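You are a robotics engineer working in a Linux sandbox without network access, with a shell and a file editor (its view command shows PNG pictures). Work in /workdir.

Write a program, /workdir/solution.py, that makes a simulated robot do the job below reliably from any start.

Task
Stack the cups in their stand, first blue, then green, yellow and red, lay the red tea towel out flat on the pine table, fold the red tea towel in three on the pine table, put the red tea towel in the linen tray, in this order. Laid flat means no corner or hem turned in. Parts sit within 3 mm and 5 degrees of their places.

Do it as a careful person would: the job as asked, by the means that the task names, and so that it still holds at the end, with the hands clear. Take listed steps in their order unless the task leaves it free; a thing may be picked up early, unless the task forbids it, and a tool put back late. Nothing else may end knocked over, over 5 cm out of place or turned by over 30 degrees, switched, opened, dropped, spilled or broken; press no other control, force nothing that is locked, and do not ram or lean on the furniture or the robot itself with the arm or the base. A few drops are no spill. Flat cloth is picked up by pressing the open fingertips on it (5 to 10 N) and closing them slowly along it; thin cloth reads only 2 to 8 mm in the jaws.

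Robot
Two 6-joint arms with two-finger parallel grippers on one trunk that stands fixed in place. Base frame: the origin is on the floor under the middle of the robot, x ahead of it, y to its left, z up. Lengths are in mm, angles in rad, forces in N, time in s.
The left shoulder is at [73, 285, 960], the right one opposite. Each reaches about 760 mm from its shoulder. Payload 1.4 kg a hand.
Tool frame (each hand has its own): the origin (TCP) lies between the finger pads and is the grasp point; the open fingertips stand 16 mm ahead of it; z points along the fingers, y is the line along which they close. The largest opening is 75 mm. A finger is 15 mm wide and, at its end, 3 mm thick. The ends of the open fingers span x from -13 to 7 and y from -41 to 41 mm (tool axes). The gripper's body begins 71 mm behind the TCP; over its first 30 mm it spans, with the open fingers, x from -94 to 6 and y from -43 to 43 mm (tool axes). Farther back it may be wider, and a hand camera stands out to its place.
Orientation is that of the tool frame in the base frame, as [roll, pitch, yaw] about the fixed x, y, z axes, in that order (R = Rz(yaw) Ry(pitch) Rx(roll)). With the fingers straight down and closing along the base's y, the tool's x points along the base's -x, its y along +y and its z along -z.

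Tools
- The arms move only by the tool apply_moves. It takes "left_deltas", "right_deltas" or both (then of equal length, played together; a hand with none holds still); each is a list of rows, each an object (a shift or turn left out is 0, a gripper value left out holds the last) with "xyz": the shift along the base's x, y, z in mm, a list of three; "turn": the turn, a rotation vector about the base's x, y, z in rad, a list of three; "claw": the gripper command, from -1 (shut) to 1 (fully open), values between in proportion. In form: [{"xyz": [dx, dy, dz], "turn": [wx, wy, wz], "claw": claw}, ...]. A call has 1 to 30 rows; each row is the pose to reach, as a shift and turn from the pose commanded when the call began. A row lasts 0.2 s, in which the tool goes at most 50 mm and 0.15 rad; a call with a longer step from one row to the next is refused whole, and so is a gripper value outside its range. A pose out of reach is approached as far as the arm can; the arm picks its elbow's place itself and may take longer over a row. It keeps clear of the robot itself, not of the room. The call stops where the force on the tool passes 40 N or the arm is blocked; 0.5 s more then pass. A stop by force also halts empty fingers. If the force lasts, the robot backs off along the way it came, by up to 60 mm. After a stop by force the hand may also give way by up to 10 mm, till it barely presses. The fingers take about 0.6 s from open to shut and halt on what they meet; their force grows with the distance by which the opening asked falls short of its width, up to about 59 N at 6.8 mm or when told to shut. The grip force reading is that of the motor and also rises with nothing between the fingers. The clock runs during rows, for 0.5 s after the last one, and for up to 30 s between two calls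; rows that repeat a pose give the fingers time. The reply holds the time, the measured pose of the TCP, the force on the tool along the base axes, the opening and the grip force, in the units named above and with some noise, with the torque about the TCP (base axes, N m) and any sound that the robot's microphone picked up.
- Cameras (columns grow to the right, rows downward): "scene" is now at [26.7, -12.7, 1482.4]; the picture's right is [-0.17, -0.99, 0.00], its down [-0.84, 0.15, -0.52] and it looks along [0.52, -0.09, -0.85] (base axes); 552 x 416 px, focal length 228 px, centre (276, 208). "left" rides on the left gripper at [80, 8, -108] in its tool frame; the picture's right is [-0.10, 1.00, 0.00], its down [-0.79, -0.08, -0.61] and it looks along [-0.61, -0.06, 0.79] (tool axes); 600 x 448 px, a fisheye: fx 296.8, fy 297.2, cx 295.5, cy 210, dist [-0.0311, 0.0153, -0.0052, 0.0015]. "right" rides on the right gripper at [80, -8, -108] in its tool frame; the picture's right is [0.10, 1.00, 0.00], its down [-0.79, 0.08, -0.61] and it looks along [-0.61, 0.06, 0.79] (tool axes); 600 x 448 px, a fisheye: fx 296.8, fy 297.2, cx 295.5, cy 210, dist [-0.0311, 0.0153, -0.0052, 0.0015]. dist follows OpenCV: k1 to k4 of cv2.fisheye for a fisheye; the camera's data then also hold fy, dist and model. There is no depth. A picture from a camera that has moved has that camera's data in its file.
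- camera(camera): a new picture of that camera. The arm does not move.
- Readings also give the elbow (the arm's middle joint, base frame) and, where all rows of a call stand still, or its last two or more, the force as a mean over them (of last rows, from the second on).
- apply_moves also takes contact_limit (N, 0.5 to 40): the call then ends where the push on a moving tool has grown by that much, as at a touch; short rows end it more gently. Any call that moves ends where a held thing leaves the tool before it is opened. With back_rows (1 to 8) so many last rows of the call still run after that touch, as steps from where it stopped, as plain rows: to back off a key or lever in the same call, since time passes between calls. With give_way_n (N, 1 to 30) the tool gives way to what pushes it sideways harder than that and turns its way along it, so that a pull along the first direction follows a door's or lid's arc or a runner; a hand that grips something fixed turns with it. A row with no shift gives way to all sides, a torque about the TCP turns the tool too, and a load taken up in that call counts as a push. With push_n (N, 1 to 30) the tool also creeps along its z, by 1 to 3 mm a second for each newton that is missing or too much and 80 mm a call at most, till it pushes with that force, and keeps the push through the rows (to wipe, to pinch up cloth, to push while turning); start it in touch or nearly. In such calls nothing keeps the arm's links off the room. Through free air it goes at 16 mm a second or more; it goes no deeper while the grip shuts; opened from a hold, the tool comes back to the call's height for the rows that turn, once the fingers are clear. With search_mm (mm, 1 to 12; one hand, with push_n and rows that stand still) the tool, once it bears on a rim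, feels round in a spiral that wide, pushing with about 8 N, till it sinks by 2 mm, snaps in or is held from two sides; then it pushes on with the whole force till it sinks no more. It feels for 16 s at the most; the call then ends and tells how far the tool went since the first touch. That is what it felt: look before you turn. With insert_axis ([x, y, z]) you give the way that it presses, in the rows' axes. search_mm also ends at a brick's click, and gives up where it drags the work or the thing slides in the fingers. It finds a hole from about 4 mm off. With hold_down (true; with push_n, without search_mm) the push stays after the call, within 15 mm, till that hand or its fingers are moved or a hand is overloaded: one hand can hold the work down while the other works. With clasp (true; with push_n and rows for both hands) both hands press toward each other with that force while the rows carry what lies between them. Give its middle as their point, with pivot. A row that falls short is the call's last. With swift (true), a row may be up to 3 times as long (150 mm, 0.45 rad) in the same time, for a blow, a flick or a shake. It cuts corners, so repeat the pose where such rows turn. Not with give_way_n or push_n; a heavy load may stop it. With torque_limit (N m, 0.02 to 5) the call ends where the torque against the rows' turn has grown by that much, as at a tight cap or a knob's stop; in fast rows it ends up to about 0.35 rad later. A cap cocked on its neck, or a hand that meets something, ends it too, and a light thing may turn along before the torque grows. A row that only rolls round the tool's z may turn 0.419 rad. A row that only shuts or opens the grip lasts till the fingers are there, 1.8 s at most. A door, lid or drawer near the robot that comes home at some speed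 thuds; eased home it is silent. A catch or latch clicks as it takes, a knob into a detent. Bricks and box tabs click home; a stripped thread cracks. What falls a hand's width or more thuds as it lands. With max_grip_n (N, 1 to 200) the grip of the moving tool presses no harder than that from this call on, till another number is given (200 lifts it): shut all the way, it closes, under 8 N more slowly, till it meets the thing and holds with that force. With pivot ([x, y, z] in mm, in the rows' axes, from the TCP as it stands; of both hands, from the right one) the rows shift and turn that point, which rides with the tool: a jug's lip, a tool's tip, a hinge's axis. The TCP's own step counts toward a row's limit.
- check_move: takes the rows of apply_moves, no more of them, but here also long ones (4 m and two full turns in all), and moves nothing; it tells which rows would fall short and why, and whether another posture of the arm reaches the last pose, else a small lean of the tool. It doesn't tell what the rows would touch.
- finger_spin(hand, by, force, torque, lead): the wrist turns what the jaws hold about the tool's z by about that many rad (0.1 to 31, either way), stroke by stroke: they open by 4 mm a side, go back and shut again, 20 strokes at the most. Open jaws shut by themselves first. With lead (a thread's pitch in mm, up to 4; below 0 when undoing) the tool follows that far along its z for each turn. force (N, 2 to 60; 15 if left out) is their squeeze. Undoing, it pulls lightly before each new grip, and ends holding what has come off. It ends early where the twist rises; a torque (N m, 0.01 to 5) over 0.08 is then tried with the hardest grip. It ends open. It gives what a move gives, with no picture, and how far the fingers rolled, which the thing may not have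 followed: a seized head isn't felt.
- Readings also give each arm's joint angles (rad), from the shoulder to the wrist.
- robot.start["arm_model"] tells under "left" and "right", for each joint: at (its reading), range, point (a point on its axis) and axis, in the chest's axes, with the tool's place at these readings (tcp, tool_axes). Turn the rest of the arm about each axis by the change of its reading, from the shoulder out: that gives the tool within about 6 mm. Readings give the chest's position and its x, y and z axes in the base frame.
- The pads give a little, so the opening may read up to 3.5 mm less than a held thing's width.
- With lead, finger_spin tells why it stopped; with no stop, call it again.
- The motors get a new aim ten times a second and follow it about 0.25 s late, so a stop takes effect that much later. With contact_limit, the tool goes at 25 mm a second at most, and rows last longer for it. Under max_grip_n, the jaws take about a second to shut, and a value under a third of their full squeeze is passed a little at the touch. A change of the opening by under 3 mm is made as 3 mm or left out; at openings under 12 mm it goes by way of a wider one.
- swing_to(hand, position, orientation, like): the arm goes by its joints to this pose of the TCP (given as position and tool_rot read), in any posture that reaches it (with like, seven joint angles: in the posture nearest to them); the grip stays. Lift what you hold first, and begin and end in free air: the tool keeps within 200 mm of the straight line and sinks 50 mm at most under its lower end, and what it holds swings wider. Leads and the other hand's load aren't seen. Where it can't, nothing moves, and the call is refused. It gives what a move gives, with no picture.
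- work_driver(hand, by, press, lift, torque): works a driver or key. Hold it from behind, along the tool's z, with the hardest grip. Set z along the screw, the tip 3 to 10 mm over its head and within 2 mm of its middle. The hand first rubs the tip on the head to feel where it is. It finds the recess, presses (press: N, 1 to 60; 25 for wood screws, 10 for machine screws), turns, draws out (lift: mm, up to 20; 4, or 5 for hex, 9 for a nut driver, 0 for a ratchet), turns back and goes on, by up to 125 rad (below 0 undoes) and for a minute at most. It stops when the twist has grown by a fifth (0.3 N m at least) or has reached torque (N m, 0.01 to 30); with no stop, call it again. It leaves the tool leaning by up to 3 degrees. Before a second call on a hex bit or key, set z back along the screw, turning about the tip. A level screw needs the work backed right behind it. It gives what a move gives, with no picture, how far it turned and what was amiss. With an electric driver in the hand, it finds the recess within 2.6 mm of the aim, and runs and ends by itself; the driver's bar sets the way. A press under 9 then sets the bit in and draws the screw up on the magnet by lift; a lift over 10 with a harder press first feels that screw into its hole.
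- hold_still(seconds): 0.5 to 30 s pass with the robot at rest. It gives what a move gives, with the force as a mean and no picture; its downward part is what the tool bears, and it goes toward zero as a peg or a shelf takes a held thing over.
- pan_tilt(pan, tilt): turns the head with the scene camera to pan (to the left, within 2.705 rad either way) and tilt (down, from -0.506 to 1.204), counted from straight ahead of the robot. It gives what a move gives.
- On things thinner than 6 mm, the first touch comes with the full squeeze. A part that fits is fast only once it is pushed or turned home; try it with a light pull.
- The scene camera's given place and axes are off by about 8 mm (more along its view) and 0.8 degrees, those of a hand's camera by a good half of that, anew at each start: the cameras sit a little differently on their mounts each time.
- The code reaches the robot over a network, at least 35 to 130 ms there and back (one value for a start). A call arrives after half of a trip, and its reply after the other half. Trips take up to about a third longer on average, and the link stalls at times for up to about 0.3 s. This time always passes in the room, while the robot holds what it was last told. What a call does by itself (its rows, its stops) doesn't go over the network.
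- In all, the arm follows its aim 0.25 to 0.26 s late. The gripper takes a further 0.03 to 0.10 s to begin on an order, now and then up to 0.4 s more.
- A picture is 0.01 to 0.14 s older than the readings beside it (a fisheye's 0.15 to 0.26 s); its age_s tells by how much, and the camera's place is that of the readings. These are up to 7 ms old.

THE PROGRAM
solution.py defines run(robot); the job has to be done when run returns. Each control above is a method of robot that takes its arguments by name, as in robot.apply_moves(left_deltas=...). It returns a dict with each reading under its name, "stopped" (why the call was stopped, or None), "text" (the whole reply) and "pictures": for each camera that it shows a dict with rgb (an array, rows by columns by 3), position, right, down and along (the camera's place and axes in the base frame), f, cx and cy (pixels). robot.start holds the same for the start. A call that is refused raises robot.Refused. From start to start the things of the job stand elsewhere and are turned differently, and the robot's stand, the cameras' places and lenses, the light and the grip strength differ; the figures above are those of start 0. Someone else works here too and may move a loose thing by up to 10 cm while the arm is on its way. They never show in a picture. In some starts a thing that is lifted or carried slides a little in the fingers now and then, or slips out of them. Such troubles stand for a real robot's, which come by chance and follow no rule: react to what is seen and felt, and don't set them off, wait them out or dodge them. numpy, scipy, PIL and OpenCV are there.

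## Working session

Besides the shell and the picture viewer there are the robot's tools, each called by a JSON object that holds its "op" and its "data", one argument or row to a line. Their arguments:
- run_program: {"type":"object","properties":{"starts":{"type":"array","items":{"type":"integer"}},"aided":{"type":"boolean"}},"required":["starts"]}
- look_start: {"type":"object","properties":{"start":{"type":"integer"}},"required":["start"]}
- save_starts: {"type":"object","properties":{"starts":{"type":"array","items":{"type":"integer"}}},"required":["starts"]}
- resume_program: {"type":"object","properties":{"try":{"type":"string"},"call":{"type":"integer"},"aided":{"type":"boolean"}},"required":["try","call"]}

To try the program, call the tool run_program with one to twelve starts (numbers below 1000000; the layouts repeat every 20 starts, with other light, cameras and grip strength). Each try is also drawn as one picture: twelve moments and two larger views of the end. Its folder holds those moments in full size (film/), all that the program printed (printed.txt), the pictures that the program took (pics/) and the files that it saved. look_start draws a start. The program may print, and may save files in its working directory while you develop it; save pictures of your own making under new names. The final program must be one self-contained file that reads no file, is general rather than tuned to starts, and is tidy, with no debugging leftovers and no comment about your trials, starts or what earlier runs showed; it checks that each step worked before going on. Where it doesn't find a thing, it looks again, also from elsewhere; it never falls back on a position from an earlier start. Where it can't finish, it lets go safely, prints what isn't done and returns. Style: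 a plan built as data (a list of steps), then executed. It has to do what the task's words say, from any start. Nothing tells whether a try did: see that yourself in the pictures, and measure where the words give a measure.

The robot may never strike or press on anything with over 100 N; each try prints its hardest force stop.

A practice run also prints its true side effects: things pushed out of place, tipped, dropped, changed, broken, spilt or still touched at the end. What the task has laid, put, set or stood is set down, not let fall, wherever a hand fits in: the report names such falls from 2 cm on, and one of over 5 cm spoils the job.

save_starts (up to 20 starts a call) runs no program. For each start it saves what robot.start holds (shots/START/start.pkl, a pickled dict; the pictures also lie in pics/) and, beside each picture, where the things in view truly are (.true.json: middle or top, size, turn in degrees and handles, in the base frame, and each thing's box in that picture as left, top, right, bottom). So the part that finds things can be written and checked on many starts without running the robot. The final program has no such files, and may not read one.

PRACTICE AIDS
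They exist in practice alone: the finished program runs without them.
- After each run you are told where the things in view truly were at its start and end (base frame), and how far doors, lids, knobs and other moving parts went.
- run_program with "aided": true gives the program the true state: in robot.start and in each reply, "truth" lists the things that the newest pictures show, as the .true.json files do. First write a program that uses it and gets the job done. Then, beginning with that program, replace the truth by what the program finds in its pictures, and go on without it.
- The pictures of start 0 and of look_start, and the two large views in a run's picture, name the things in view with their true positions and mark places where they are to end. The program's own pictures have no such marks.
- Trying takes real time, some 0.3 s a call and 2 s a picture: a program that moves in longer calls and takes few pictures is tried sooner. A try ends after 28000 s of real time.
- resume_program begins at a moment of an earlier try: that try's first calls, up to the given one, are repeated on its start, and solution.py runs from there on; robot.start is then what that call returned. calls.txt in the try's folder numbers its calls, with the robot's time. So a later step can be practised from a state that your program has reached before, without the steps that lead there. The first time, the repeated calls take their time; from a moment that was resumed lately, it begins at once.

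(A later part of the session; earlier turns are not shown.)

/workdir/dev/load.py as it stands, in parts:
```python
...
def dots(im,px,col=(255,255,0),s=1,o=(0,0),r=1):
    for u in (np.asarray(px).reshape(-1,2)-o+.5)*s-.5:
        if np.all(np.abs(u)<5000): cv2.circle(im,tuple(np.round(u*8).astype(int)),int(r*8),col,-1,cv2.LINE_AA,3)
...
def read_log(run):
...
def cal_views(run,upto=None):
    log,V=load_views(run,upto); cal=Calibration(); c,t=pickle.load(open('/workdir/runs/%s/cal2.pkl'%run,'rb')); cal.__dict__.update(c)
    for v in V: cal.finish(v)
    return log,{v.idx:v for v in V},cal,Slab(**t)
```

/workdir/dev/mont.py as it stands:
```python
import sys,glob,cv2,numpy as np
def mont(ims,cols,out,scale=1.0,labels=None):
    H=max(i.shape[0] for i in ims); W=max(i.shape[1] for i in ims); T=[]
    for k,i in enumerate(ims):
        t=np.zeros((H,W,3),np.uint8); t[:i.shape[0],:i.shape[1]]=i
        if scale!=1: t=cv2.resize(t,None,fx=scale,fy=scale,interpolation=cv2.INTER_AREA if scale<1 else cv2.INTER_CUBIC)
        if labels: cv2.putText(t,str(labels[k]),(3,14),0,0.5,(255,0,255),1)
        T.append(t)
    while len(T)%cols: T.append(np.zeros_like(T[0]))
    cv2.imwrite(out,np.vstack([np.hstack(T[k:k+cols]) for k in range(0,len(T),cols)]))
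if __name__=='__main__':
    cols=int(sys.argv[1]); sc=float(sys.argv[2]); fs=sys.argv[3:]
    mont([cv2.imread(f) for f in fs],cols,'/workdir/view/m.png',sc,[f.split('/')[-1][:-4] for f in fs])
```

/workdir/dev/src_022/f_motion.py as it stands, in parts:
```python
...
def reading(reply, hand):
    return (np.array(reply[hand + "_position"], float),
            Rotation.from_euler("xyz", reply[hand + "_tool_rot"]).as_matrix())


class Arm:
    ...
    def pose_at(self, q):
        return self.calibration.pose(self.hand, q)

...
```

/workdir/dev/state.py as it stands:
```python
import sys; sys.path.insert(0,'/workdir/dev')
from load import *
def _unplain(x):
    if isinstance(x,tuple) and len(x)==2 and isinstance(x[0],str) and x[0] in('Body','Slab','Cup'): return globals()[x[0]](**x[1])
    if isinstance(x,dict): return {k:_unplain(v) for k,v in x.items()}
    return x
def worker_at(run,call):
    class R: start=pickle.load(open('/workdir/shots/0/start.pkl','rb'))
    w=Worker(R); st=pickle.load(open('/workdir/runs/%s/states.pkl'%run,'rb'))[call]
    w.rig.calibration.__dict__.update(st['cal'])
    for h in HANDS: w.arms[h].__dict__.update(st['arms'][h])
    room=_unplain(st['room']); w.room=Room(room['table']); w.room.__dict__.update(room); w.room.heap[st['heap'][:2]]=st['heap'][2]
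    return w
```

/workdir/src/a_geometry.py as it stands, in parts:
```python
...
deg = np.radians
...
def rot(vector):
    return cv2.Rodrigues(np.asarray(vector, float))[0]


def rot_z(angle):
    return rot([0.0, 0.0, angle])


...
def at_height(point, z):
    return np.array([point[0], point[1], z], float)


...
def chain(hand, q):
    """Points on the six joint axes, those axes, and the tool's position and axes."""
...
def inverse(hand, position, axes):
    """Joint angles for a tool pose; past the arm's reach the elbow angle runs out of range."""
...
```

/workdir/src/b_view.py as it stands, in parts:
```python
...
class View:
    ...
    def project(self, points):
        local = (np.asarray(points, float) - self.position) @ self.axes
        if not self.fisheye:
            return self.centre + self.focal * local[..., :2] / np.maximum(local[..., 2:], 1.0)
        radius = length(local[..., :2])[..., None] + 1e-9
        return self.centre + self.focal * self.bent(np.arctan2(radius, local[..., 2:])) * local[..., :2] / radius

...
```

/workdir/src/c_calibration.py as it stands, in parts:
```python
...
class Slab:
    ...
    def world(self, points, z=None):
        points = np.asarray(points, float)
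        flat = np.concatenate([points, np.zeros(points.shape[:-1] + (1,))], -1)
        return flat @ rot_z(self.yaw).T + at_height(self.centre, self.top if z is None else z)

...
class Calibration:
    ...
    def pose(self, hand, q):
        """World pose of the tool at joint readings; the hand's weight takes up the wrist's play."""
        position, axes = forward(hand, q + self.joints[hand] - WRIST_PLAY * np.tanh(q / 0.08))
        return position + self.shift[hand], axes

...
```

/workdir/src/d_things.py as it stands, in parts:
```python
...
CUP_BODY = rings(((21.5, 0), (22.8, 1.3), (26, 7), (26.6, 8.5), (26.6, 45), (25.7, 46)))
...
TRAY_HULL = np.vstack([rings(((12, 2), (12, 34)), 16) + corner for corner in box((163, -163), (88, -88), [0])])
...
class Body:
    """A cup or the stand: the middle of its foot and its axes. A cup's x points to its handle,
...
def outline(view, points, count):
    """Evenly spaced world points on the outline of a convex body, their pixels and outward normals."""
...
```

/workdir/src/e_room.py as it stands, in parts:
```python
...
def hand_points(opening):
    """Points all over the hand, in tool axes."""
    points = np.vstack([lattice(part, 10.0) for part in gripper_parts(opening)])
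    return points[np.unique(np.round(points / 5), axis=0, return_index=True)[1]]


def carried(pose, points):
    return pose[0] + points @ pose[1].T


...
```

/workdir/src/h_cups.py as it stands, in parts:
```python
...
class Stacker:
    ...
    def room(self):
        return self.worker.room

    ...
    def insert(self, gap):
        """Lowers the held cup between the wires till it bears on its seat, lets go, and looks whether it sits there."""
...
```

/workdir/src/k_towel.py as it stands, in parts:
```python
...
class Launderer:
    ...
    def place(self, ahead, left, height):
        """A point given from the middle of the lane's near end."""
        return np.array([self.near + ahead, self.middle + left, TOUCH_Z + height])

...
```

View /workdir/view/m.png

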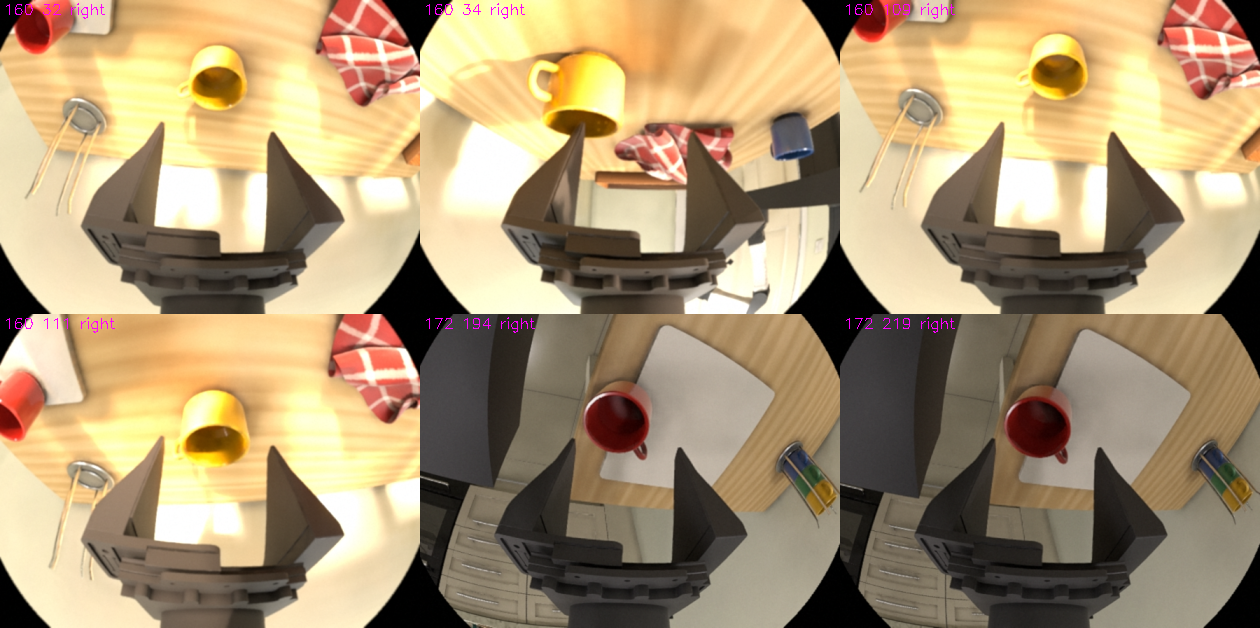

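```bash
cd /workdir; cat src/a_geometry.py | sed -n 1,147p; python3 - <<'E'
import sys; sys.path.insert(0,'/workdir/dev')
from state import *
log=read_log('040_start160')
print(log[33][0],log[33][2]['text'][300:1200])
w=worker_at('040_start160',34); a=w.arms['right']; print(a.pose[0],a.pose_at(a.goal)[0],a.q,a.goal,w.room.cups['yellow'].position)
w=worker_at('040_start172',195); a=w.arms['right']; print(a.pose[0],a.pose_at(a.goal)[0],a.q,a.goal)
print(chain('right',a.q)[0]); P=carried(a.pose,hand_points(75.)); print(P.min(0),P.max(0),P[P[:,0].argsort()[:5]])
E
grep -l "robot's body" runs/*/calls.txt | head -30
```

```text
"""Stack four cups in their stand, then spread, fold and put away a tea towel.

Lengths are in mm and angles in rad. "World" poses are the robot's readings corrected by a
calibration that the program makes against the table at the start of the job.
"""
from contextlib import suppress
from dataclasses import dataclass, field, replace
from functools import lru_cache, partial, wraps
from itertools import combinations, product
from typing import Callable, NamedTuple

import cv2
import numpy as np
from scipy import ndimage
from scipy.optimize import least_squares
from scipy.spatial.distance import cdist
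from scipy.spatial.transform import Rotation

HANDS = ("left", "right")
UP = np.array([0.0, 0.0, 1.0])
deg = np.radians


class Failure(Exception):
    """A step could not be done."""


class Slip(Failure):
    """A thing was not where it was thought to be, or did not stay in the fingers; worth another try."""


# ---------------------------------------------------------------- geometry

def rot(vector):
    return cv2.Rodrigues(np.asarray(vector, float))[0]


def rot_z(angle):
    return rot([0.0, 0.0, angle])


def turn_of(matrix):
    return Rotation.from_matrix(matrix).as_rotvec()


def wrap(angle):
    return (angle + np.pi) % (2 * np.pi) - np.pi


def unit(vector):
    vector = np.asarray(vector, float)
    return vector / (np.linalg.norm(vector, axis=-1, keepdims=True) + 1e-12)


def length(vector):
    return np.linalg.norm(vector, axis=-1)


def level(vector):
    return np.asarray(vector, float) * [1, 1, 0]


def heading(angle):
    return np.array([np.cos(angle), np.sin(angle), 0.0])


def bearing(vector):
    return float(np.arctan2(vector[1], vector[0]))


def at_height(point, z):
    return np.array([point[0], point[1], z], float)


def tool(yaw, lean=0.0):
    """Tool axes with the fingers down, swung by lean towards the heading yaw (camera behind)."""
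    return rot_z(yaw) @ rot([0.0, -lean, 0.0]) @ np.diag([-1.0, 1.0, -1.0])


def between(a, b, share):
    """The pose that lies the given share of the way from pose a to pose b."""
    return a[0] + share * (b[0] - a[0]), rot(share * turn_of(b[1] @ a[1].T)) @ a[1]


# ---------------------------------------------------------------- arm kinematics

SHOULDER = {"left": np.array([60.0, 300.0, 960.0]), "right": np.array([60.0, -300.0, 960.0])}
SHOULDER_OUT, UPPER_ARM, FOREARM, FOREARM_BEND = 20.0, 264.0, 252.2, 0.2402
WRIST, HAND_ALONG, HAND_ACROSS = 73.9, 166.4, 44.0
JOINT_LOW = np.array([-2.58, -1.536, 0.42, -1.536, -1.536, -2.059])
JOINT_HIGH = np.array([2.58, 2.059, 3.054, 1.536, 1.536, 2.059])
JOINT_FRICTION = np.array([0.0067, 0.012, 0.012, 0.010, 0.007, 0.006])
SHOULDER_PLAY = 0.0027


def chain(hand, q):
    """Points on the six joint axes, those axes, and the tool's position and axes."""
    out, side = heading(q[0]), heading(q[0] + np.pi / 2)

    def link(angle):
        return np.sin(angle) * out + np.cos(angle) * UP

    pitch = q[1] + q[2] + q[3]
    shoulder = SHOULDER[hand] + SHOULDER_OUT * out
    elbow = shoulder + UPPER_ARM * link(q[1])
    wrist = elbow + FOREARM * link(q[1] + q[2] - FOREARM_BEND)
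    centre = wrist + WRIST * link(pitch)
    level = link(pitch + np.pi / 2)
    z = np.cos(q[4]) * link(pitch) + np.sin(q[4]) * side
    across = np.cos(q[4]) * side - np.sin(q[4]) * link(pitch)
    x = np.cos(q[5]) * level + np.sin(q[5]) * across
    y = np.cos(q[5]) * across - np.sin(q[5]) * level
    points = np.array([SHOULDER[hand], shoulder, elbow, wrist, centre, centre])
    axes = np.array([UP, side, side, side, -level, z])
    return points, axes, centre + HAND_ALONG * z + HAND_ACROSS * x, np.array([x, y, z]).T


def forward(hand, q):
    return chain(hand, q)[2:]


def jacobian(hand, q):
    points, axes, position, _ = chain(hand, q)
    return np.vstack([np.cross(axes, position - points).T, axes.T])


def inverse(hand, position, axes):
    """Joint angles for a tool pose; past the arm's reach the elbow angle runs out of range."""
    centre = position - HAND_ALONG * axes[:, 2] - HAND_ACROSS * axes[:, 0] - SHOULDER[hand]
    yaw = bearing(centre)
    x, _, z = (rot_z(-yaw) @ axes).T
    pitch = np.arctan2(z[0], z[2]) % (2 * np.pi)
    out = np.hypot(centre[0], centre[1]) - SHOULDER_OUT - WRIST * np.sin(pitch)
    up = centre[2] - WRIST * np.cos(pitch)
    cosine = (out ** 2 + up ** 2 - UPPER_ARM ** 2 - FOREARM ** 2) / (2 * UPPER_ARM * FOREARM)
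    bend = np.arccos(np.clip(cosine, -1, 1))
    lift = np.arctan2(out, up) - np.arctan2(FOREARM * np.sin(bend), UPPER_ARM + FOREARM * np.cos(bend))
    level = np.array([np.cos(pitch), 0.0, -np.sin(pitch)])
    swing = np.arcsin(np.clip(z[1], -1, 1))
    across = np.array([-z[1] * np.sin(pitch), np.cos(swing), -z[1] * np.cos(pitch)])
    elbow = bend + FOREARM_BEND
    return np.array([yaw, lift, elbow - max(cosine - 1, 0), pitch - lift - elbow, swing,
                     np.arctan2(x @ across, x @ level)])


def joint_margin(q):
    return float(min((q - JOINT_LOW).min(), (JOINT_HIGH - q).min()))
apply_moves 1220.0]
right_position: [565.4, -292.2, 809.9]
right_tool_rot: [3.054, 0.609, -1.778]
right_contact_force: [-8.8, 1.8, 0.0]
right_wrist_torque: [-0.08, -0.05, 0.0]
right_opening: 75.1
right_grip_force: 0.1
right_joint angles: [-0.103, 1.154, 0.0, 0.745, 1.276, 0.956, -1.504]
right_elbow: [320.1, -327.0, 1067.1]
right joints allow a turn about the tool's z of: [0.349, -0.524]
chest position: [0.0, -0.0, 959.9]
chest axes: [[1.0, 0.0, 0.0], [0.0, 1.0, 0.0], [0.0, 0.0, 1.0]]
head pan, tilt: [-0.002, 1.019]
[ 565.45 -297.31  817.54] [ 250.02 -449.98  980.  ] [-0.1   1.16  0.74  1.28  0.61 -1.51] [-0.6  -0.1   1.94  1.18 -0.03 -0.  ] [ 565.99 -296.79  734.84]
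[ 235.45 -415.68  827.93] [ 235.45 -415.68  827.93] [-0.83 -0.02  2.57  0.42  0.21  0.5 ] [-0.83 -0.02  2.57  0.42  0.21  0.5 ]
[[  60.   -300.    960.  ]
 [  73.47 -314.78  960.  ]
 [  70.43 -311.44 1223.96]
 [ 196.21 -449.41 1054.42]
 [ 204.96 -459.    981.67]
 [ 204.96 -459.    981.67]]
[ 136.95 -551.41  801.93] [ 299.73 -311.73 1055.24] [[ 136.95 -441.04 1023.12]
 [ 139.24 -450.24 1023.77]
 [ 139.57 -441.02 1014.12]
 [ 140.41 -448.91 1018.53]
 [ 141.54 -459.44 1024.41]]
```

```bash
cd /workdir; python3 dev/mont.py 3 0.55 runs/040_start160/t032_see.jpg runs/040_start160/t034_see.jpg runs/040_start160/t060_see.jpg runs/040_start160/t086_see.jpg runs/040_start160/t109_see.jpg runs/040_start160/t111_see.jpg;  python3 - <<'E'
import sys; sys.path.insert(0,'/workdir/dev')
from state import *
log=read_log('040_start160')
for c in (33,34,35): print(log[c][0],log[c][2]['text'][:1500] if c==34 else '', log[c][2]['right_position'] if 'right_position' in log[c][2] else None)
p=log[34][2]['pictures']['right']; print({k:v for k,v in p.items() if k!='rgb'})
for r in log[33][1]['right_deltas']: print(np.round(r['xyz']),np.round(r['turn'],2))
E
```

```text
apply_moves  [565.4, -292.2, 809.9]
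camera taken None
apply_moves  [282.7, -435.6, 974.0]
{'position': array([ 555.1, -419.3,  850.6]), 'right': array([-1.  ,  0.08,  0.02]), 'down': array([0.04, 0.29, 0.96]), 'along': array([ 0.07,  0.95, -0.29]), 'f': 296.8, 'cx': 295.5, 'cy': 210.0, 'fy': 297.2, 'dist': array([-0.03,  0.02, -0.01,  0.  ]), 'model': 'fisheye', 'age_s': 0.224}
[-4. -8. 13.] [-0.01  0.03 -0.01]
[-9. -8. 28.] [-0.01  0.05 -0.01]
[-26.  -8.   5.] [-0.01  0.16 -0.01]
[-21.  -8.  26.] [-0.01  0.11 -0.01]
[-18.  -8.  41.] [-0.01  0.08 -0.01]
[-18.  -8.  41.] [-0.01  0.08 -0.01]
[-19.  -6.  36.] [0.05 0.09 0.11]
[-18.  -6.  35.] [0.09 0.08 0.21]
[-17.  -7.  34.] [0.12 0.08 0.31]
[-15.  -7.  33.] [0.16 0.06 0.41]
[-13.  -8.  32.] [0.2  0.04 0.51]
[-10.  -8.  31.] [0.23 0.02 0.61]
[-7. -7. 30.] [ 0.26 -0.01  0.71]
[-4. -7. 30.] [ 0.29 -0.05  0.81]
[ 0. -6. 29.] [ 0.32 -0.09  0.9 ]
[ 4. -5. 29.] [ 0.34 -0.14  1.  ]
[ 9. -3. 29.] [ 0.36 -0.19  1.09]
[14. -1. 30.] [ 0.38 -0.24  1.19]
[19.  1. 31.] [ 0.39 -0.3   1.28]
[24.  3. 32.] [ 0.4  -0.37  1.37]
[24.  3. 32.] [ 0.4  -0.37  1.37]
[20.  4. 14.] [ 0.43 -0.34  1.36]
[16.  4. -5.] [ 0.46 -0.31  1.35]
[ 11.   5. -24.] [ 0.49 -0.28  1.33]
[13.  4.  6.] [ 0.45 -0.32  1.35]
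[ 13.   4. -16.] [ 0.45 -0.32  1.35]
[ 11.   5. -42.] [ 0.46 -0.31  1.35]
[ 11.   5. -42.] [ 0.46 -0.31  1.35]
```

View /workdir/view/m.png

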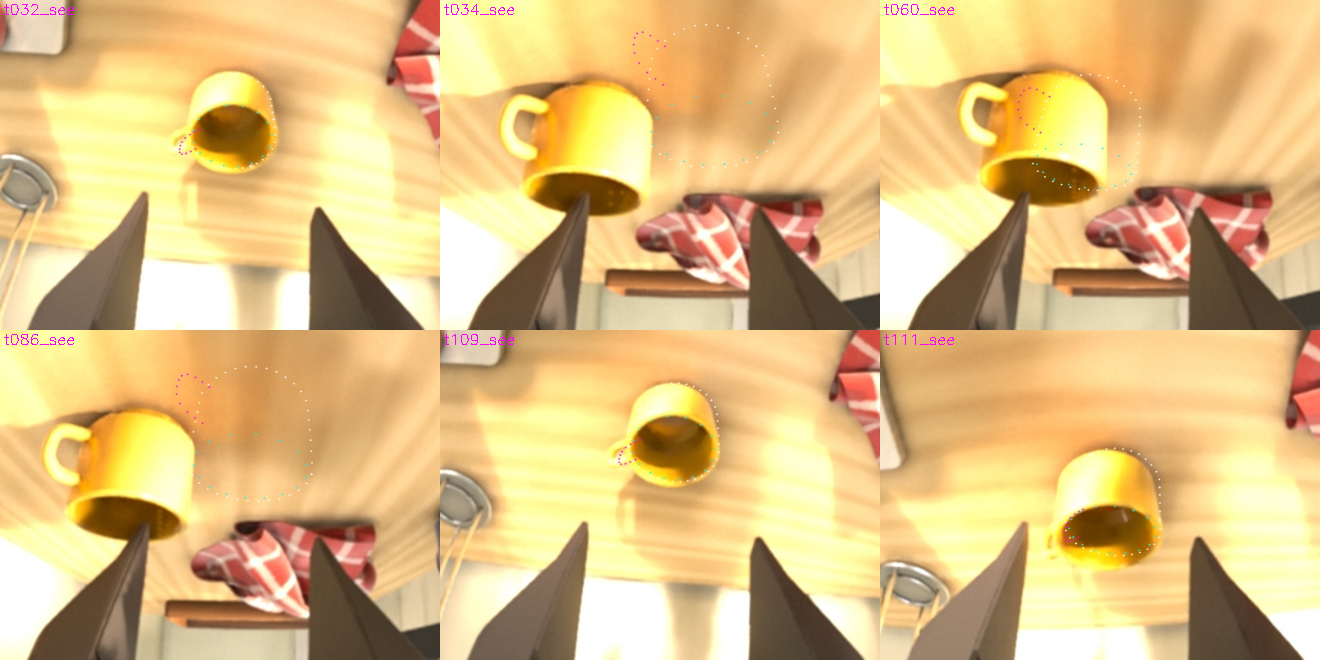

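```bash
cd /workdir; sed -n 95,239p src/c_calibration.py; python3 - <<'E'
import sys; sys.path.insert(0,'/workdir/dev')
from state import *
log,V,cal,table=cal_views('040_start160',{32,34,60,86,111})
for i in (34,60,86):
    v=V[i]; print(v.q,v.position,v.given[0])
v=V[34]
im=v.rgb[...,::-1].copy(); im=cv2.resize(im,None,fx=2,fy=2)
for p in ((558,-295,740),(337,-223,740)):
    dots(im,outline(v,np.array(p)+CUP_BODY,40)[1],(255,0,255),2)
t=[t for t in v.truth if 'tray' in t['name']][0]; print(t)
dots(im,v.project(Body(at_height(t['centre'],740),rot_z(deg(t['yaw']))).world(TRAY_HULL)),(255,0,0),2)
cv2.imwrite('view/m.png',im[:600])
E
```

```text
    width = (1.0 if reach < 6 else 2.5) * normals[:, None]
    warmth = blur(np.minimum(warmth, wood + 0.1), 0.7)
    drop = sample(warmth, probes - width) - sample(warmth, probes + width)
    drop *= (sample(view.clear, probes - 3 * width) > 0.99) * (sample(view.clear, probes + 3 * width) > 0.99)
    offset, strength = strongest_step(drop, offsets)
    keep = (strength > 0.05) & view.sees(points)
    return local[keep], points[keep, 2], (pixels + offset[:, None] * normals)[keep], normals[keep]


def shared_points(views, table):
    """Rays to the same spots in pairs of views, matched in plan views of the table."""
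    grid = Slab(table.centre, 0.0, table.half + 50, TABLE_Z + 10).grid(1.5)
    sift = cv2.SIFT_create(contrastThreshold=0.016, edgeThreshold=5)
    spots = []
    for view in views:
        plan = view.look(view.light, grid)
        plan = np.clip((plan - blur(plan, 12)) * 200 + 128, 0, 255).astype(np.uint8)
        usable = ndimage.minimum_filter(view.look(view.clear, grid), 9) > 0.99
        usable &= length(grid - view.position) < 2.3 * (view.position[2] - TABLE_Z)
        keys = [cv2.KeyPoint(*place, size, 0.0, 0.0, octave) for place, size, octave in
                sorted({(k.pt, k.size, k.octave) for k in sift.detect(plan, usable.astype(np.uint8))})]
        if len(keys) > 10:
            keys, looks = sift.compute(plan, keys)
            spots.append((view, sample(grid.astype(np.float32), np.array([k.pt for k in keys])), looks))
    pairs = []
    for (a, here, looks_a), (b, there, looks_b) in combinations(spots, 2):
        unlike = np.where(cdist(here, there) < 90, cdist(looks_a, looks_b), 1e4)
        best, two = unlike.argmin(1), np.partition(unlike, 1, 1)
        good = (two[:, 0] < np.minimum(0.75 * two[:, 1], 280)) & (unlike.argmin(0)[best] == np.arange(len(here)))
        if good.sum() >= 4:
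            pairs.append((a, unit(here[good] - a.position) @ a.axes, b, unit(there[best[good]] - b.position) @ b.axes))
    return pairs


def ray_gaps(a, rays_a, b, rays_b):
    """By how much pairs of rays miss each other over the table, in pixels."""
    slope_a, slope_b = (rays / rays[:, 2:] for rays in (rays_a @ a.axes.T, rays_b @ b.axes.T))
    gap = (a.position + slope_a * (TABLE_Z - a.position[2])) - (b.position + slope_b * (TABLE_Z - b.position[2]))
    drift = slope_a - slope_b
    height = np.clip(-(gap * drift).sum(1) / (drift * drift).sum(1), -25, 90)
    pixel = np.hypot(*[length(slope) ** 1.5 * (v.position[2] - TABLE_Z) / v.focal[0] for v, slope in ((a, slope_a), (b, slope_b))])
    return (gap + height[:, None] * drift)[:, :2] / pixel[:, None]


class Calibration:
    """Joint offsets and displacement of both arms, errors of the camera mounts, and colour casts."""
    SCENE_SPREAD = np.r_[4.0, 4.0, 8.0, deg([0.45, 0.45, 0.45])]
    ARM_SPREAD = np.r_[3.0, 3.0, 6.0, deg([0.3, 0.3, 0.3]), deg([0.4, 0.6, 1.0, 3.0, 2.5, 3.0]), 3.0, 3.0, 5.0]
    POSTURE = np.array([0.0, 0.1, 1.75, 1.0, 0.0, 0.0])

    def __init__(self):
        self.mount = {name: np.zeros(6) for name in ("scene",) + HANDS}
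        self.joints = {hand: np.zeros(6) for hand in HANDS}
        self.shift = {hand: np.zeros(3) for hand in HANDS}
        self.tint = {name: np.zeros(2, np.float32) for name in self.mount}

    def pose(self, hand, q):
        """World pose of the tool at joint readings; the hand's weight takes up the wrist's play."""
        position, axes = forward(hand, q + self.joints[hand] - WRIST_PLAY * np.tanh(q / 0.08))
        return position + self.shift[hand], axes

    def readings(self, hand, pose):
        q = inverse(hand, pose[0] - self.shift[hand], pose[1]) - self.joints[hand]
        return q + WRIST_PLAY * np.tanh(q / 0.08)

    def place(self, view):
        """Sets the world pose of a view's camera."""
        position, axes = view.given
        position, axes = position + axes @ self.mount[view.name][:3], axes @ rot(self.mount[view.name][3:])
        if view.name in HANDS:
            view.tool = self.pose(view.name, view.q)
            turn = view.tool[1] @ view.read_tool[1].T
            position, axes = view.tool[0] + turn @ (position - view.read_tool[0]), turn @ axes
        view.position, view.axes = position, axes

    def finish(self, view):
        self.place(view)
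        view.chroma -= self.tint[view.name]
        if view.name in HANDS:
            view.mask_gripper(*view.tool)
        return view

    def solve(self, views, table):
        """Adjusts everything, the table's place too, till all views agree on the table's rim.

        Returns the share of rim points that agree within a pixel, for each camera."""
        tips = {}
        for hand in HANDS:
            own = [v for v in views if v.name == hand]
            tips[hand] = own[0], finger_tip_pixels(own)
        spread = np.r_[self.SCENE_SPREAD, self.ARM_SPREAD, self.ARM_SPREAD, 40, 40, 0.1]
        guess = np.r_[table.centre, table.yaw]
        pairs = shared_points(views, table)

        def apply(scaled):
            values = scaled * spread
            self.mount["scene"] = values[:6]
            for hand, part in zip(HANDS, values[6:36].reshape(2, 15)):
                self.mount[hand], self.joints[hand] = part[:6], part[6:12]
                self.shift[hand] = (part[12:] + forward(hand, self.POSTURE)[0]
                                    - forward(hand, self.POSTURE + part[6:12])[0])
            table.centre, table.yaw = guess[:2] + values[36:38], guess[2] + values[38]
            for view in views:
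                self.place(view)

        def misses(edges):
            return [((v.project(table.world(local, 0.0) + z[:, None] * UP) - pixels) * normals).sum(1)
                    for v, (local, z, pixels, normals) in zip(views, edges)]

        def residuals(scaled, edges, scale):
            apply(scaled)
            parts = [scaled]
            for miss in misses(edges):
                parts.append(0.5 * np.sign(miss) * np.sqrt(np.log1p((miss / scale) ** 2)))
            for pair in pairs:
                gaps = ray_gaps(*pair) / (0.5 * scale)
                square = (gaps * gaps).sum(1, keepdims=True) + 1e-9
                parts.append((gaps * np.sqrt(np.log1p(square) / square)).ravel())
            for view, pixels in tips.values():
                if pixels is not None:
                    position, axes = view.tool
                    ends = position + (FINGER_TIP * [[1, 1, 1], [1, -1, 1]]) @ axes.T
                    parts.append((view.project(ends) - pixels).ravel() / 0.5)
            return np.concatenate(parts)

        scaled = np.zeros(len(spread))
        for scale in (20.0, 8.0, 3.0):
            scaled = least_squares(residuals, scaled, args=([], scale), max_nfev=6).x
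        apply(scaled)
        for reach in (14, 8, 4, 3):
            edges = [table_edges(v, table, reach if v.fisheye else min(reach, 8)) for v in views]
            scaled = least_squares(residuals, scaled, args=(edges, max(reach / 5, 0.8)), max_nfev=6).x
            apply(scaled)
        agree = {}
        for name in self.mount:
            own = [v for v in views if v.name == name]
            miss = np.concatenate([m for v, m in zip(views, misses(edges)) if v.name == name])
            agree[name] = np.sum(np.abs(miss) < 1.0) / max(len(miss), 60)
            tint = wood_tint(own, table)
            for view in own:
                view.chroma += self.tint[name]
            self.tint[name] = self.tint[name] + tint
        for view in views:
            self.finish(view)
        return agree
[-0.1   1.16  0.74  1.28  0.61 -1.51] [ 559.17 -426.84  851.42] [ 555.1 -419.3  850.6]
[-0.1   1.13  0.75  1.27  0.61 -1.48] [ 558.91 -426.05  856.69] [ 554.7 -417.2  855.7]
[-0.1   1.09  0.85  1.21  0.6  -1.48] [ 551.53 -425.74  855.14] [ 547.2 -418.1  854.2]
{'name': 'linen tray', 'top': [480.0, 245.0, 746.0], 'size': [188.0, 338.0], 'yaw': -90.0}Traceback (most recent call last):
  File "<stdin>", line 11, in <module>
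KeyError: 'centre'
```

View /workdir/view/m.png

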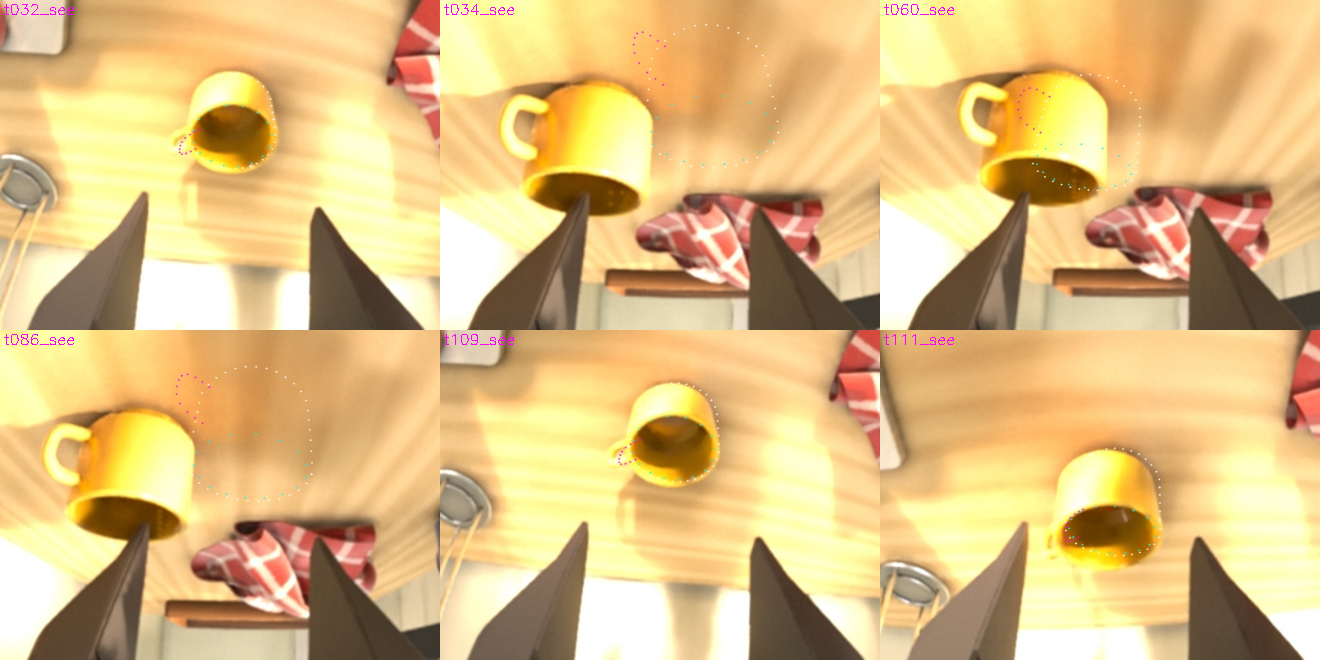

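```bash
cd /workdir; grep -n "WRIST_PLAY =" src/*.py; python3 - <<'E'
import sys; sys.path.insert(0,'/workdir/dev')
from state import *
log,V,cal,table=cal_views('040_start160',{32,34,60,86,111})
print(cal.joints,cal.shift)
v=V[34]
im=v.rgb[...,::-1].copy(); im=cv2.resize(im,None,fx=2,fy=2)
for p in ((558,-295,740),(337,-223,740)):
    dots(im,outline(v,np.array(p)+CUP_BODY,40)[1],(255,0,255),2)
t=[t for t in v.truth if 'tray' in t['name']][0]; print(t)
dots(im,v.project(Body(at_height(t['top'],740),rot_z(deg(0)+np.pi/2*0)).world(TRAY_HULL)),(255,0,0),2)
dots(im,v.project(table.world(np.array([[x,y] for x in(-247,247) for y in np.linspace(-509,509,80)]),740.)),(0,200,0),2)
cv2.imwrite('view/m.png',im[:600])
E
```

```text
src/c_calibration.py:6:WRIST_PLAY = np.array([0, 0, 0, 0, 0.007, 0])
{'left': array([-0.  ,  0.01,  0.  , -0.03,  0.  ,  0.03]), 'right': array([ 0.  ,  0.01, -0.01, -0.09,  0.02,  0.02])} {'left': array([-7.21, -0.32,  8.04]), 'right': array([-20.49,  -7.71,   8.88])}
{'name': 'linen tray', 'top': [480.0, 245.0, 746.0], 'size': [188.0, 338.0], 'yaw': -90.0}
```

View /workdir/view/m.png

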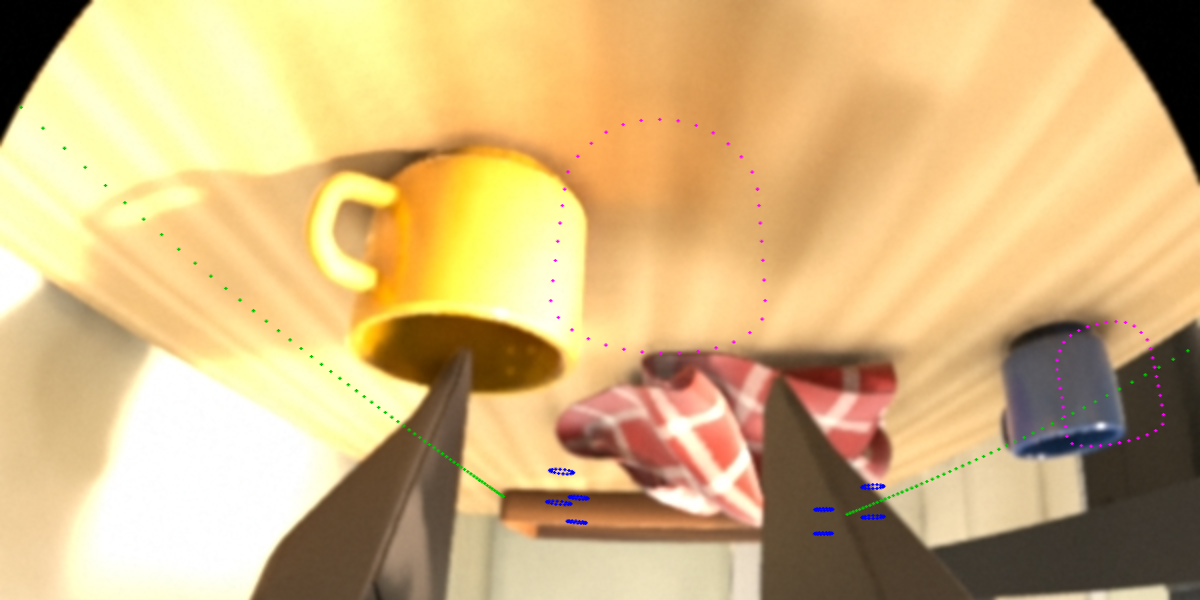

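```bash
cd /workdir; python3 - <<'E'
import sys; sys.path.insert(0,'/workdir/dev')
from state import *
log,V,cal,table=cal_views('040_start160',{32,34,60,86,111})
v=V[34]; q0=v.q.copy()
P=np.array([[558,-295,786],[337,-223,786],[480+175,245-100,775.]]); px=np.array([[465,350],[1075,440],[503,530]])/2
edge=np.array([[0,250],[200,370],[400,490]])/2
def res(dq):
    v.q=q0; cal.place(v); t0=v.tool; p0,a0=v.position,v.axes
    t1=cal.pose('right',q0+dq); R=t1[1]@t0[1].T; v.position=t1[0]+R@(p0-t0[0]); v.axes=R@a0
    E=v.project(table.world(np.array([[247,y] for y in np.linspace(-509,509,800)]),740.))
    return np.r_[(v.project(P[:2])-px[:2]).ravel(),cdist(edge,E).min(1)]
print(res(np.zeros(6)))
for j in range(6):
    r=least_squares(lambda d:res(np.eye(6)[j]*d[0]),[0.0]); print(j,r.x,r.fun)
r=least_squares(lambda d:np.r_[res(d),d*20],np.zeros(6)); print(r.x,r.fun)
print(log[33][2]['text'][:20],log[32][2].get('clock'),log[31][2]['clock'],log[35][2]['clock'])
E
```

```text
[ 95.93 -18.79  20.08  -4.27  59.33  39.88  27.18]
0 [-0.03] [96.3  -6.14 16.12 -1.72 58.52 41.1  30.06]
1 [0.05] [73.55 32.96 16.33 11.13  2.55  0.46  6.68]
2 [0.09] [39.15 24.19  4.36 -2.48 11.46  8.89  2.21]
3 [0.14] [ 20.48 -19.66  -9.65 -39.23   1.31   1.2    7.05]
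4 [-0.14] [90.38 18.4   6.17 19.32 52.11 20.6   1.  ]
5 [0.2] [ 70.66 -22.31  38.28 -48.92  12.72  17.63  27.98]
[ 0.04 -0.12  0.32 -0.13  0.01 -0.03] [ 1.45 -1.34 -0.97  0.55  0.65  3.52  2.45  0.72 -2.41  6.32 -2.56  0.17 -0.54]
clock: 65.6
left_pos None 58.9 72.5
```

```bash
cd /workdir; python3 - <<'E'
import sys; sys.path.insert(0,'/workdir/dev')
from state import *
log=read_log('040_start160')
w=worker_at('040_start160',32); a=w.arms['right']; print(a.aim[0],a.q,a.lag)
for r in log[33][1]['right_deltas']:
    p=(a.aim[0]+r['xyz'],rot(r['turn'])@a.aim[1]); print(p[0].round(),inverse('right',*p))
print(log[33][2]['text'])
print(reading(log[33][2],'right')[0]+reading(log[33][2],'right')[1]@[80,-8,-108])
E
sed -n 30,40p runs/040_start160/calls.txt
```

```text
[ 550.16 -296.89  844.15] [ 0.01  1.06  0.71  1.22 -0.02 -0.  ] {1: array([0.  , 0.02, 0.01, 0.01, 0.01, 0.  ]), -1: array([-0.01,  0.01, -0.01, -0.  , -0.01, -0.01])}
[ 546. -305.  857.] [ 0.    1.11  0.61  1.33 -0.04  0.  ]
[ 542. -305.  872.] [ 0.    1.16  0.45  1.46 -0.04  0.  ]
[ 525. -305.  849.] [ 0.    1.22  0.45  1.51 -0.04  0.  ]
[ 529. -305.  870.] [ 0.    1.17  0.45  1.51 -0.04  0.  ]
[ 532. -305.  886.] [ 0.    1.13  0.45  1.51 -0.04  0.  ]
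[ 532. -305.  886.] [ 0.    1.13  0.45  1.51 -0.04  0.  ]
[ 531. -303.  880.] [-0.    1.15  0.45  1.51  0.03 -0.12]
[ 532. -303.  879.] [-0.01  1.15  0.45  1.51  0.07 -0.23]
[ 533. -304.  878.] [-0.02  1.15  0.45  1.51  0.12 -0.34]
[ 535. -304.  877.] [-0.03  1.15  0.45  1.51  0.16 -0.44]
[ 537. -305.  876.] [-0.04  1.15  0.45  1.51  0.21 -0.55]
[ 540. -305.  875.] [-0.04  1.15  0.45  1.51  0.26 -0.65]
[ 543. -304.  875.] [-0.05  1.16  0.45  1.51  0.3  -0.76]
[ 546. -304.  874.] [-0.06  1.16  0.45  1.51  0.35 -0.87]
[ 550. -303.  873.] [-0.07  1.16  0.45  1.51  0.39 -0.97]
[ 554. -302.  873.] [-0.07  1.16  0.45  1.51  0.44 -1.08]
[ 559. -300.  873.] [-0.08  1.16  0.45  1.51  0.48 -1.18]
[ 564. -298.  874.] [-0.09  1.16  0.45  1.51  0.53 -1.29]
[ 569. -296.  875.] [-0.1   1.17  0.45  1.51  0.57 -1.4 ]
[ 574. -294.  877.] [-0.11  1.17  0.45  1.51  0.62 -1.5 ]
[ 574. -294.  877.] [-0.11  1.17  0.45  1.51  0.62 -1.5 ]
[ 570. -293.  858.] [-0.11  1.21  0.45  1.51  0.62 -1.5 ]
[ 566. -293.  839.] [-0.11  1.24  0.45  1.51  0.62 -1.5 ]
[ 561. -292.  820.] [-0.11  1.28  0.45  1.51  0.62 -1.5 ]
[ 563. -293.  851.] [-0.11  1.18  0.54  1.48  0.62 -1.5 ]
[ 563. -293.  829.] [-0.11  1.16  0.66  1.37  0.62 -1.5 ]
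[ 561. -292.  802.] [-0.11  1.18  0.74  1.29  0.62 -1.5 ]
[ 561. -292.  802.] [-0.11  1.18  0.74  1.29  0.62 -1.5 ]
clock: 65.6
left_position: [246.8, 448.9, 985.0]
left_tool_rot: [3.142, 0.222, -2.524]
left_contact_force: [-0.3, -0.4, -0.2]
left_wrist_torque: [0.02, 0.05, 0.04]
left_opening: 75.1
left_grip_force: 0.0
left_joint angles: [-0.672, -0.164, 0.0, 1.941, 1.143, 1.559, -0.052]
left_elbow: [41.9, 286.1, 1220.0]
right_position: [565.4, -292.2, 809.9]
right_tool_rot: [3.054, 0.609, -1.778]
right_contact_force: [-8.8, 1.8, 0.0]
right_wrist_torque: [-0.08, -0.05, 0.0]
right_opening: 75.1
right_grip_force: 0.1
right_joint angles: [-0.103, 1.154, 0.0, 0.745, 1.276, 0.956, -1.504]
right_elbow: [320.1, -327.0, 1067.1]
right joints allow a turn about the tool's z of: [0.349, -0.524]
chest position: [0.0, -0.0, 959.9]
chest axes: [[1.0, 0.0, 0.0], [0.0, 1.0, 0.0], [0.0, 0.0, 1.0]]
head pan, tilt: [-0.002, 1.019]
[ 556.37 -419.83  851.81]
30 53.4 s camera
31 58.9 s apply_moves
32 59.1 s camera
33 65.6 s apply_moves
34 65.8 s camera
35 72.5 s apply_moves
36 74.4 s apply_moves
37 76.8 s apply_moves
38 76.9 s camera
39 77.0 s camera
40 79.7 s apply_moves
```

```bash
cd /workdir; python3 - <<'E'
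import sys; sys.path.insert(0,'/workdir/dev')
from state import *
log,V,cal,table=cal_views('040_start160',{32,34,60,86,111})
v=V[34]; q0=v.q.copy()
P=np.array([[558,-295,786],[337,-223,786],[480+175,245-100,775.]]); px=np.array([[465,350],[1075,440],[503,530]])/2
edge=np.array([[0,250],[200,370],[400,490]])/2
def res(dq):
    v.q=q0; cal.place(v); t0=v.tool; p0,a0=v.position,v.axes
    t1=cal.pose('right',q0+dq); R=t1[1]@t0[1].T; v.position=t1[0]+R@(p0-t0[0]); v.axes=R@a0
    E=v.project(table.world(np.array([[247,y] for y in np.linspace(-509,509,800)]),740.))
    return np.r_[(v.project(P[:2])-px[:2]).ravel(),cdist(edge,E).min(1)]
for J in ([3,4,5],[2,3],[1,2],[1,2,3],[2,3,5],[2,4,5]):
    M=np.eye(6)[J]; r=least_squares(lambda d:res(d@M),np.zeros(len(J))); print(J,r.x,r.fun)
for i in (32,111):
    v=V[i]; print(i,v.q)
E
grep -h "see " runs/03[129]_*/trace.txt runs/040*/trace.txt | awk '{print $(NF-1)}' | sort | uniq -c | head -30
```

```text
[3, 4, 5] [ 0.15 -0.06 -0.04] [ 23.51  -5.37 -20.82 -20.93   1.86   7.85   7.21]
[2, 3] [0.05 0.07] [ 24.97   4.79  -3.88 -21.64  11.97   8.83   2.75]
[1, 2] [-0.07  0.17] [ 13.84   1.32  -7.03 -19.38   7.61   5.99   4.01]
[1, 2, 3] [-0.17  0.38 -0.16] [ 1.9   5.27 -8.05 -2.75  2.02  0.29  6.42]
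[2, 3, 5] [ 0.06  0.1  -0.1 ] [ 19.12   3.44 -18.41 -10.16   4.75   7.55   1.1 ]
[2, 4, 5] [ 0.14  0.11 -0.1 ] [20.65 20.04  0.22 -0.44 11.53  1.99 21.05]
32 [ 0.01  1.06  0.71  1.22 -0.02 -0.  ]
111 [ 0.01  0.97  1.07  0.91 -0.03  0.19]
      2 -0.
      2 -0.1
      5 -0.2
      8 -0.3
      4 -0.4
      3 -0.5
      5 -0.6
      1 -0.8
      4 -0.9
      4 -1.
      1 -1.1
      4 -1.2
      3 -1.3
      4 -1.4
      1 -1.5
      1 -1.7
      2 -1.8
      2 -1.9
      5 -2.
      1 -2.2
      1 -2.3
      1 -2.4
      2 -2.5
      1 -2.7
      1 -3.
      1 -3.1
      1 -4.6
      2 0.
      4 0.1
      6 0.2
```

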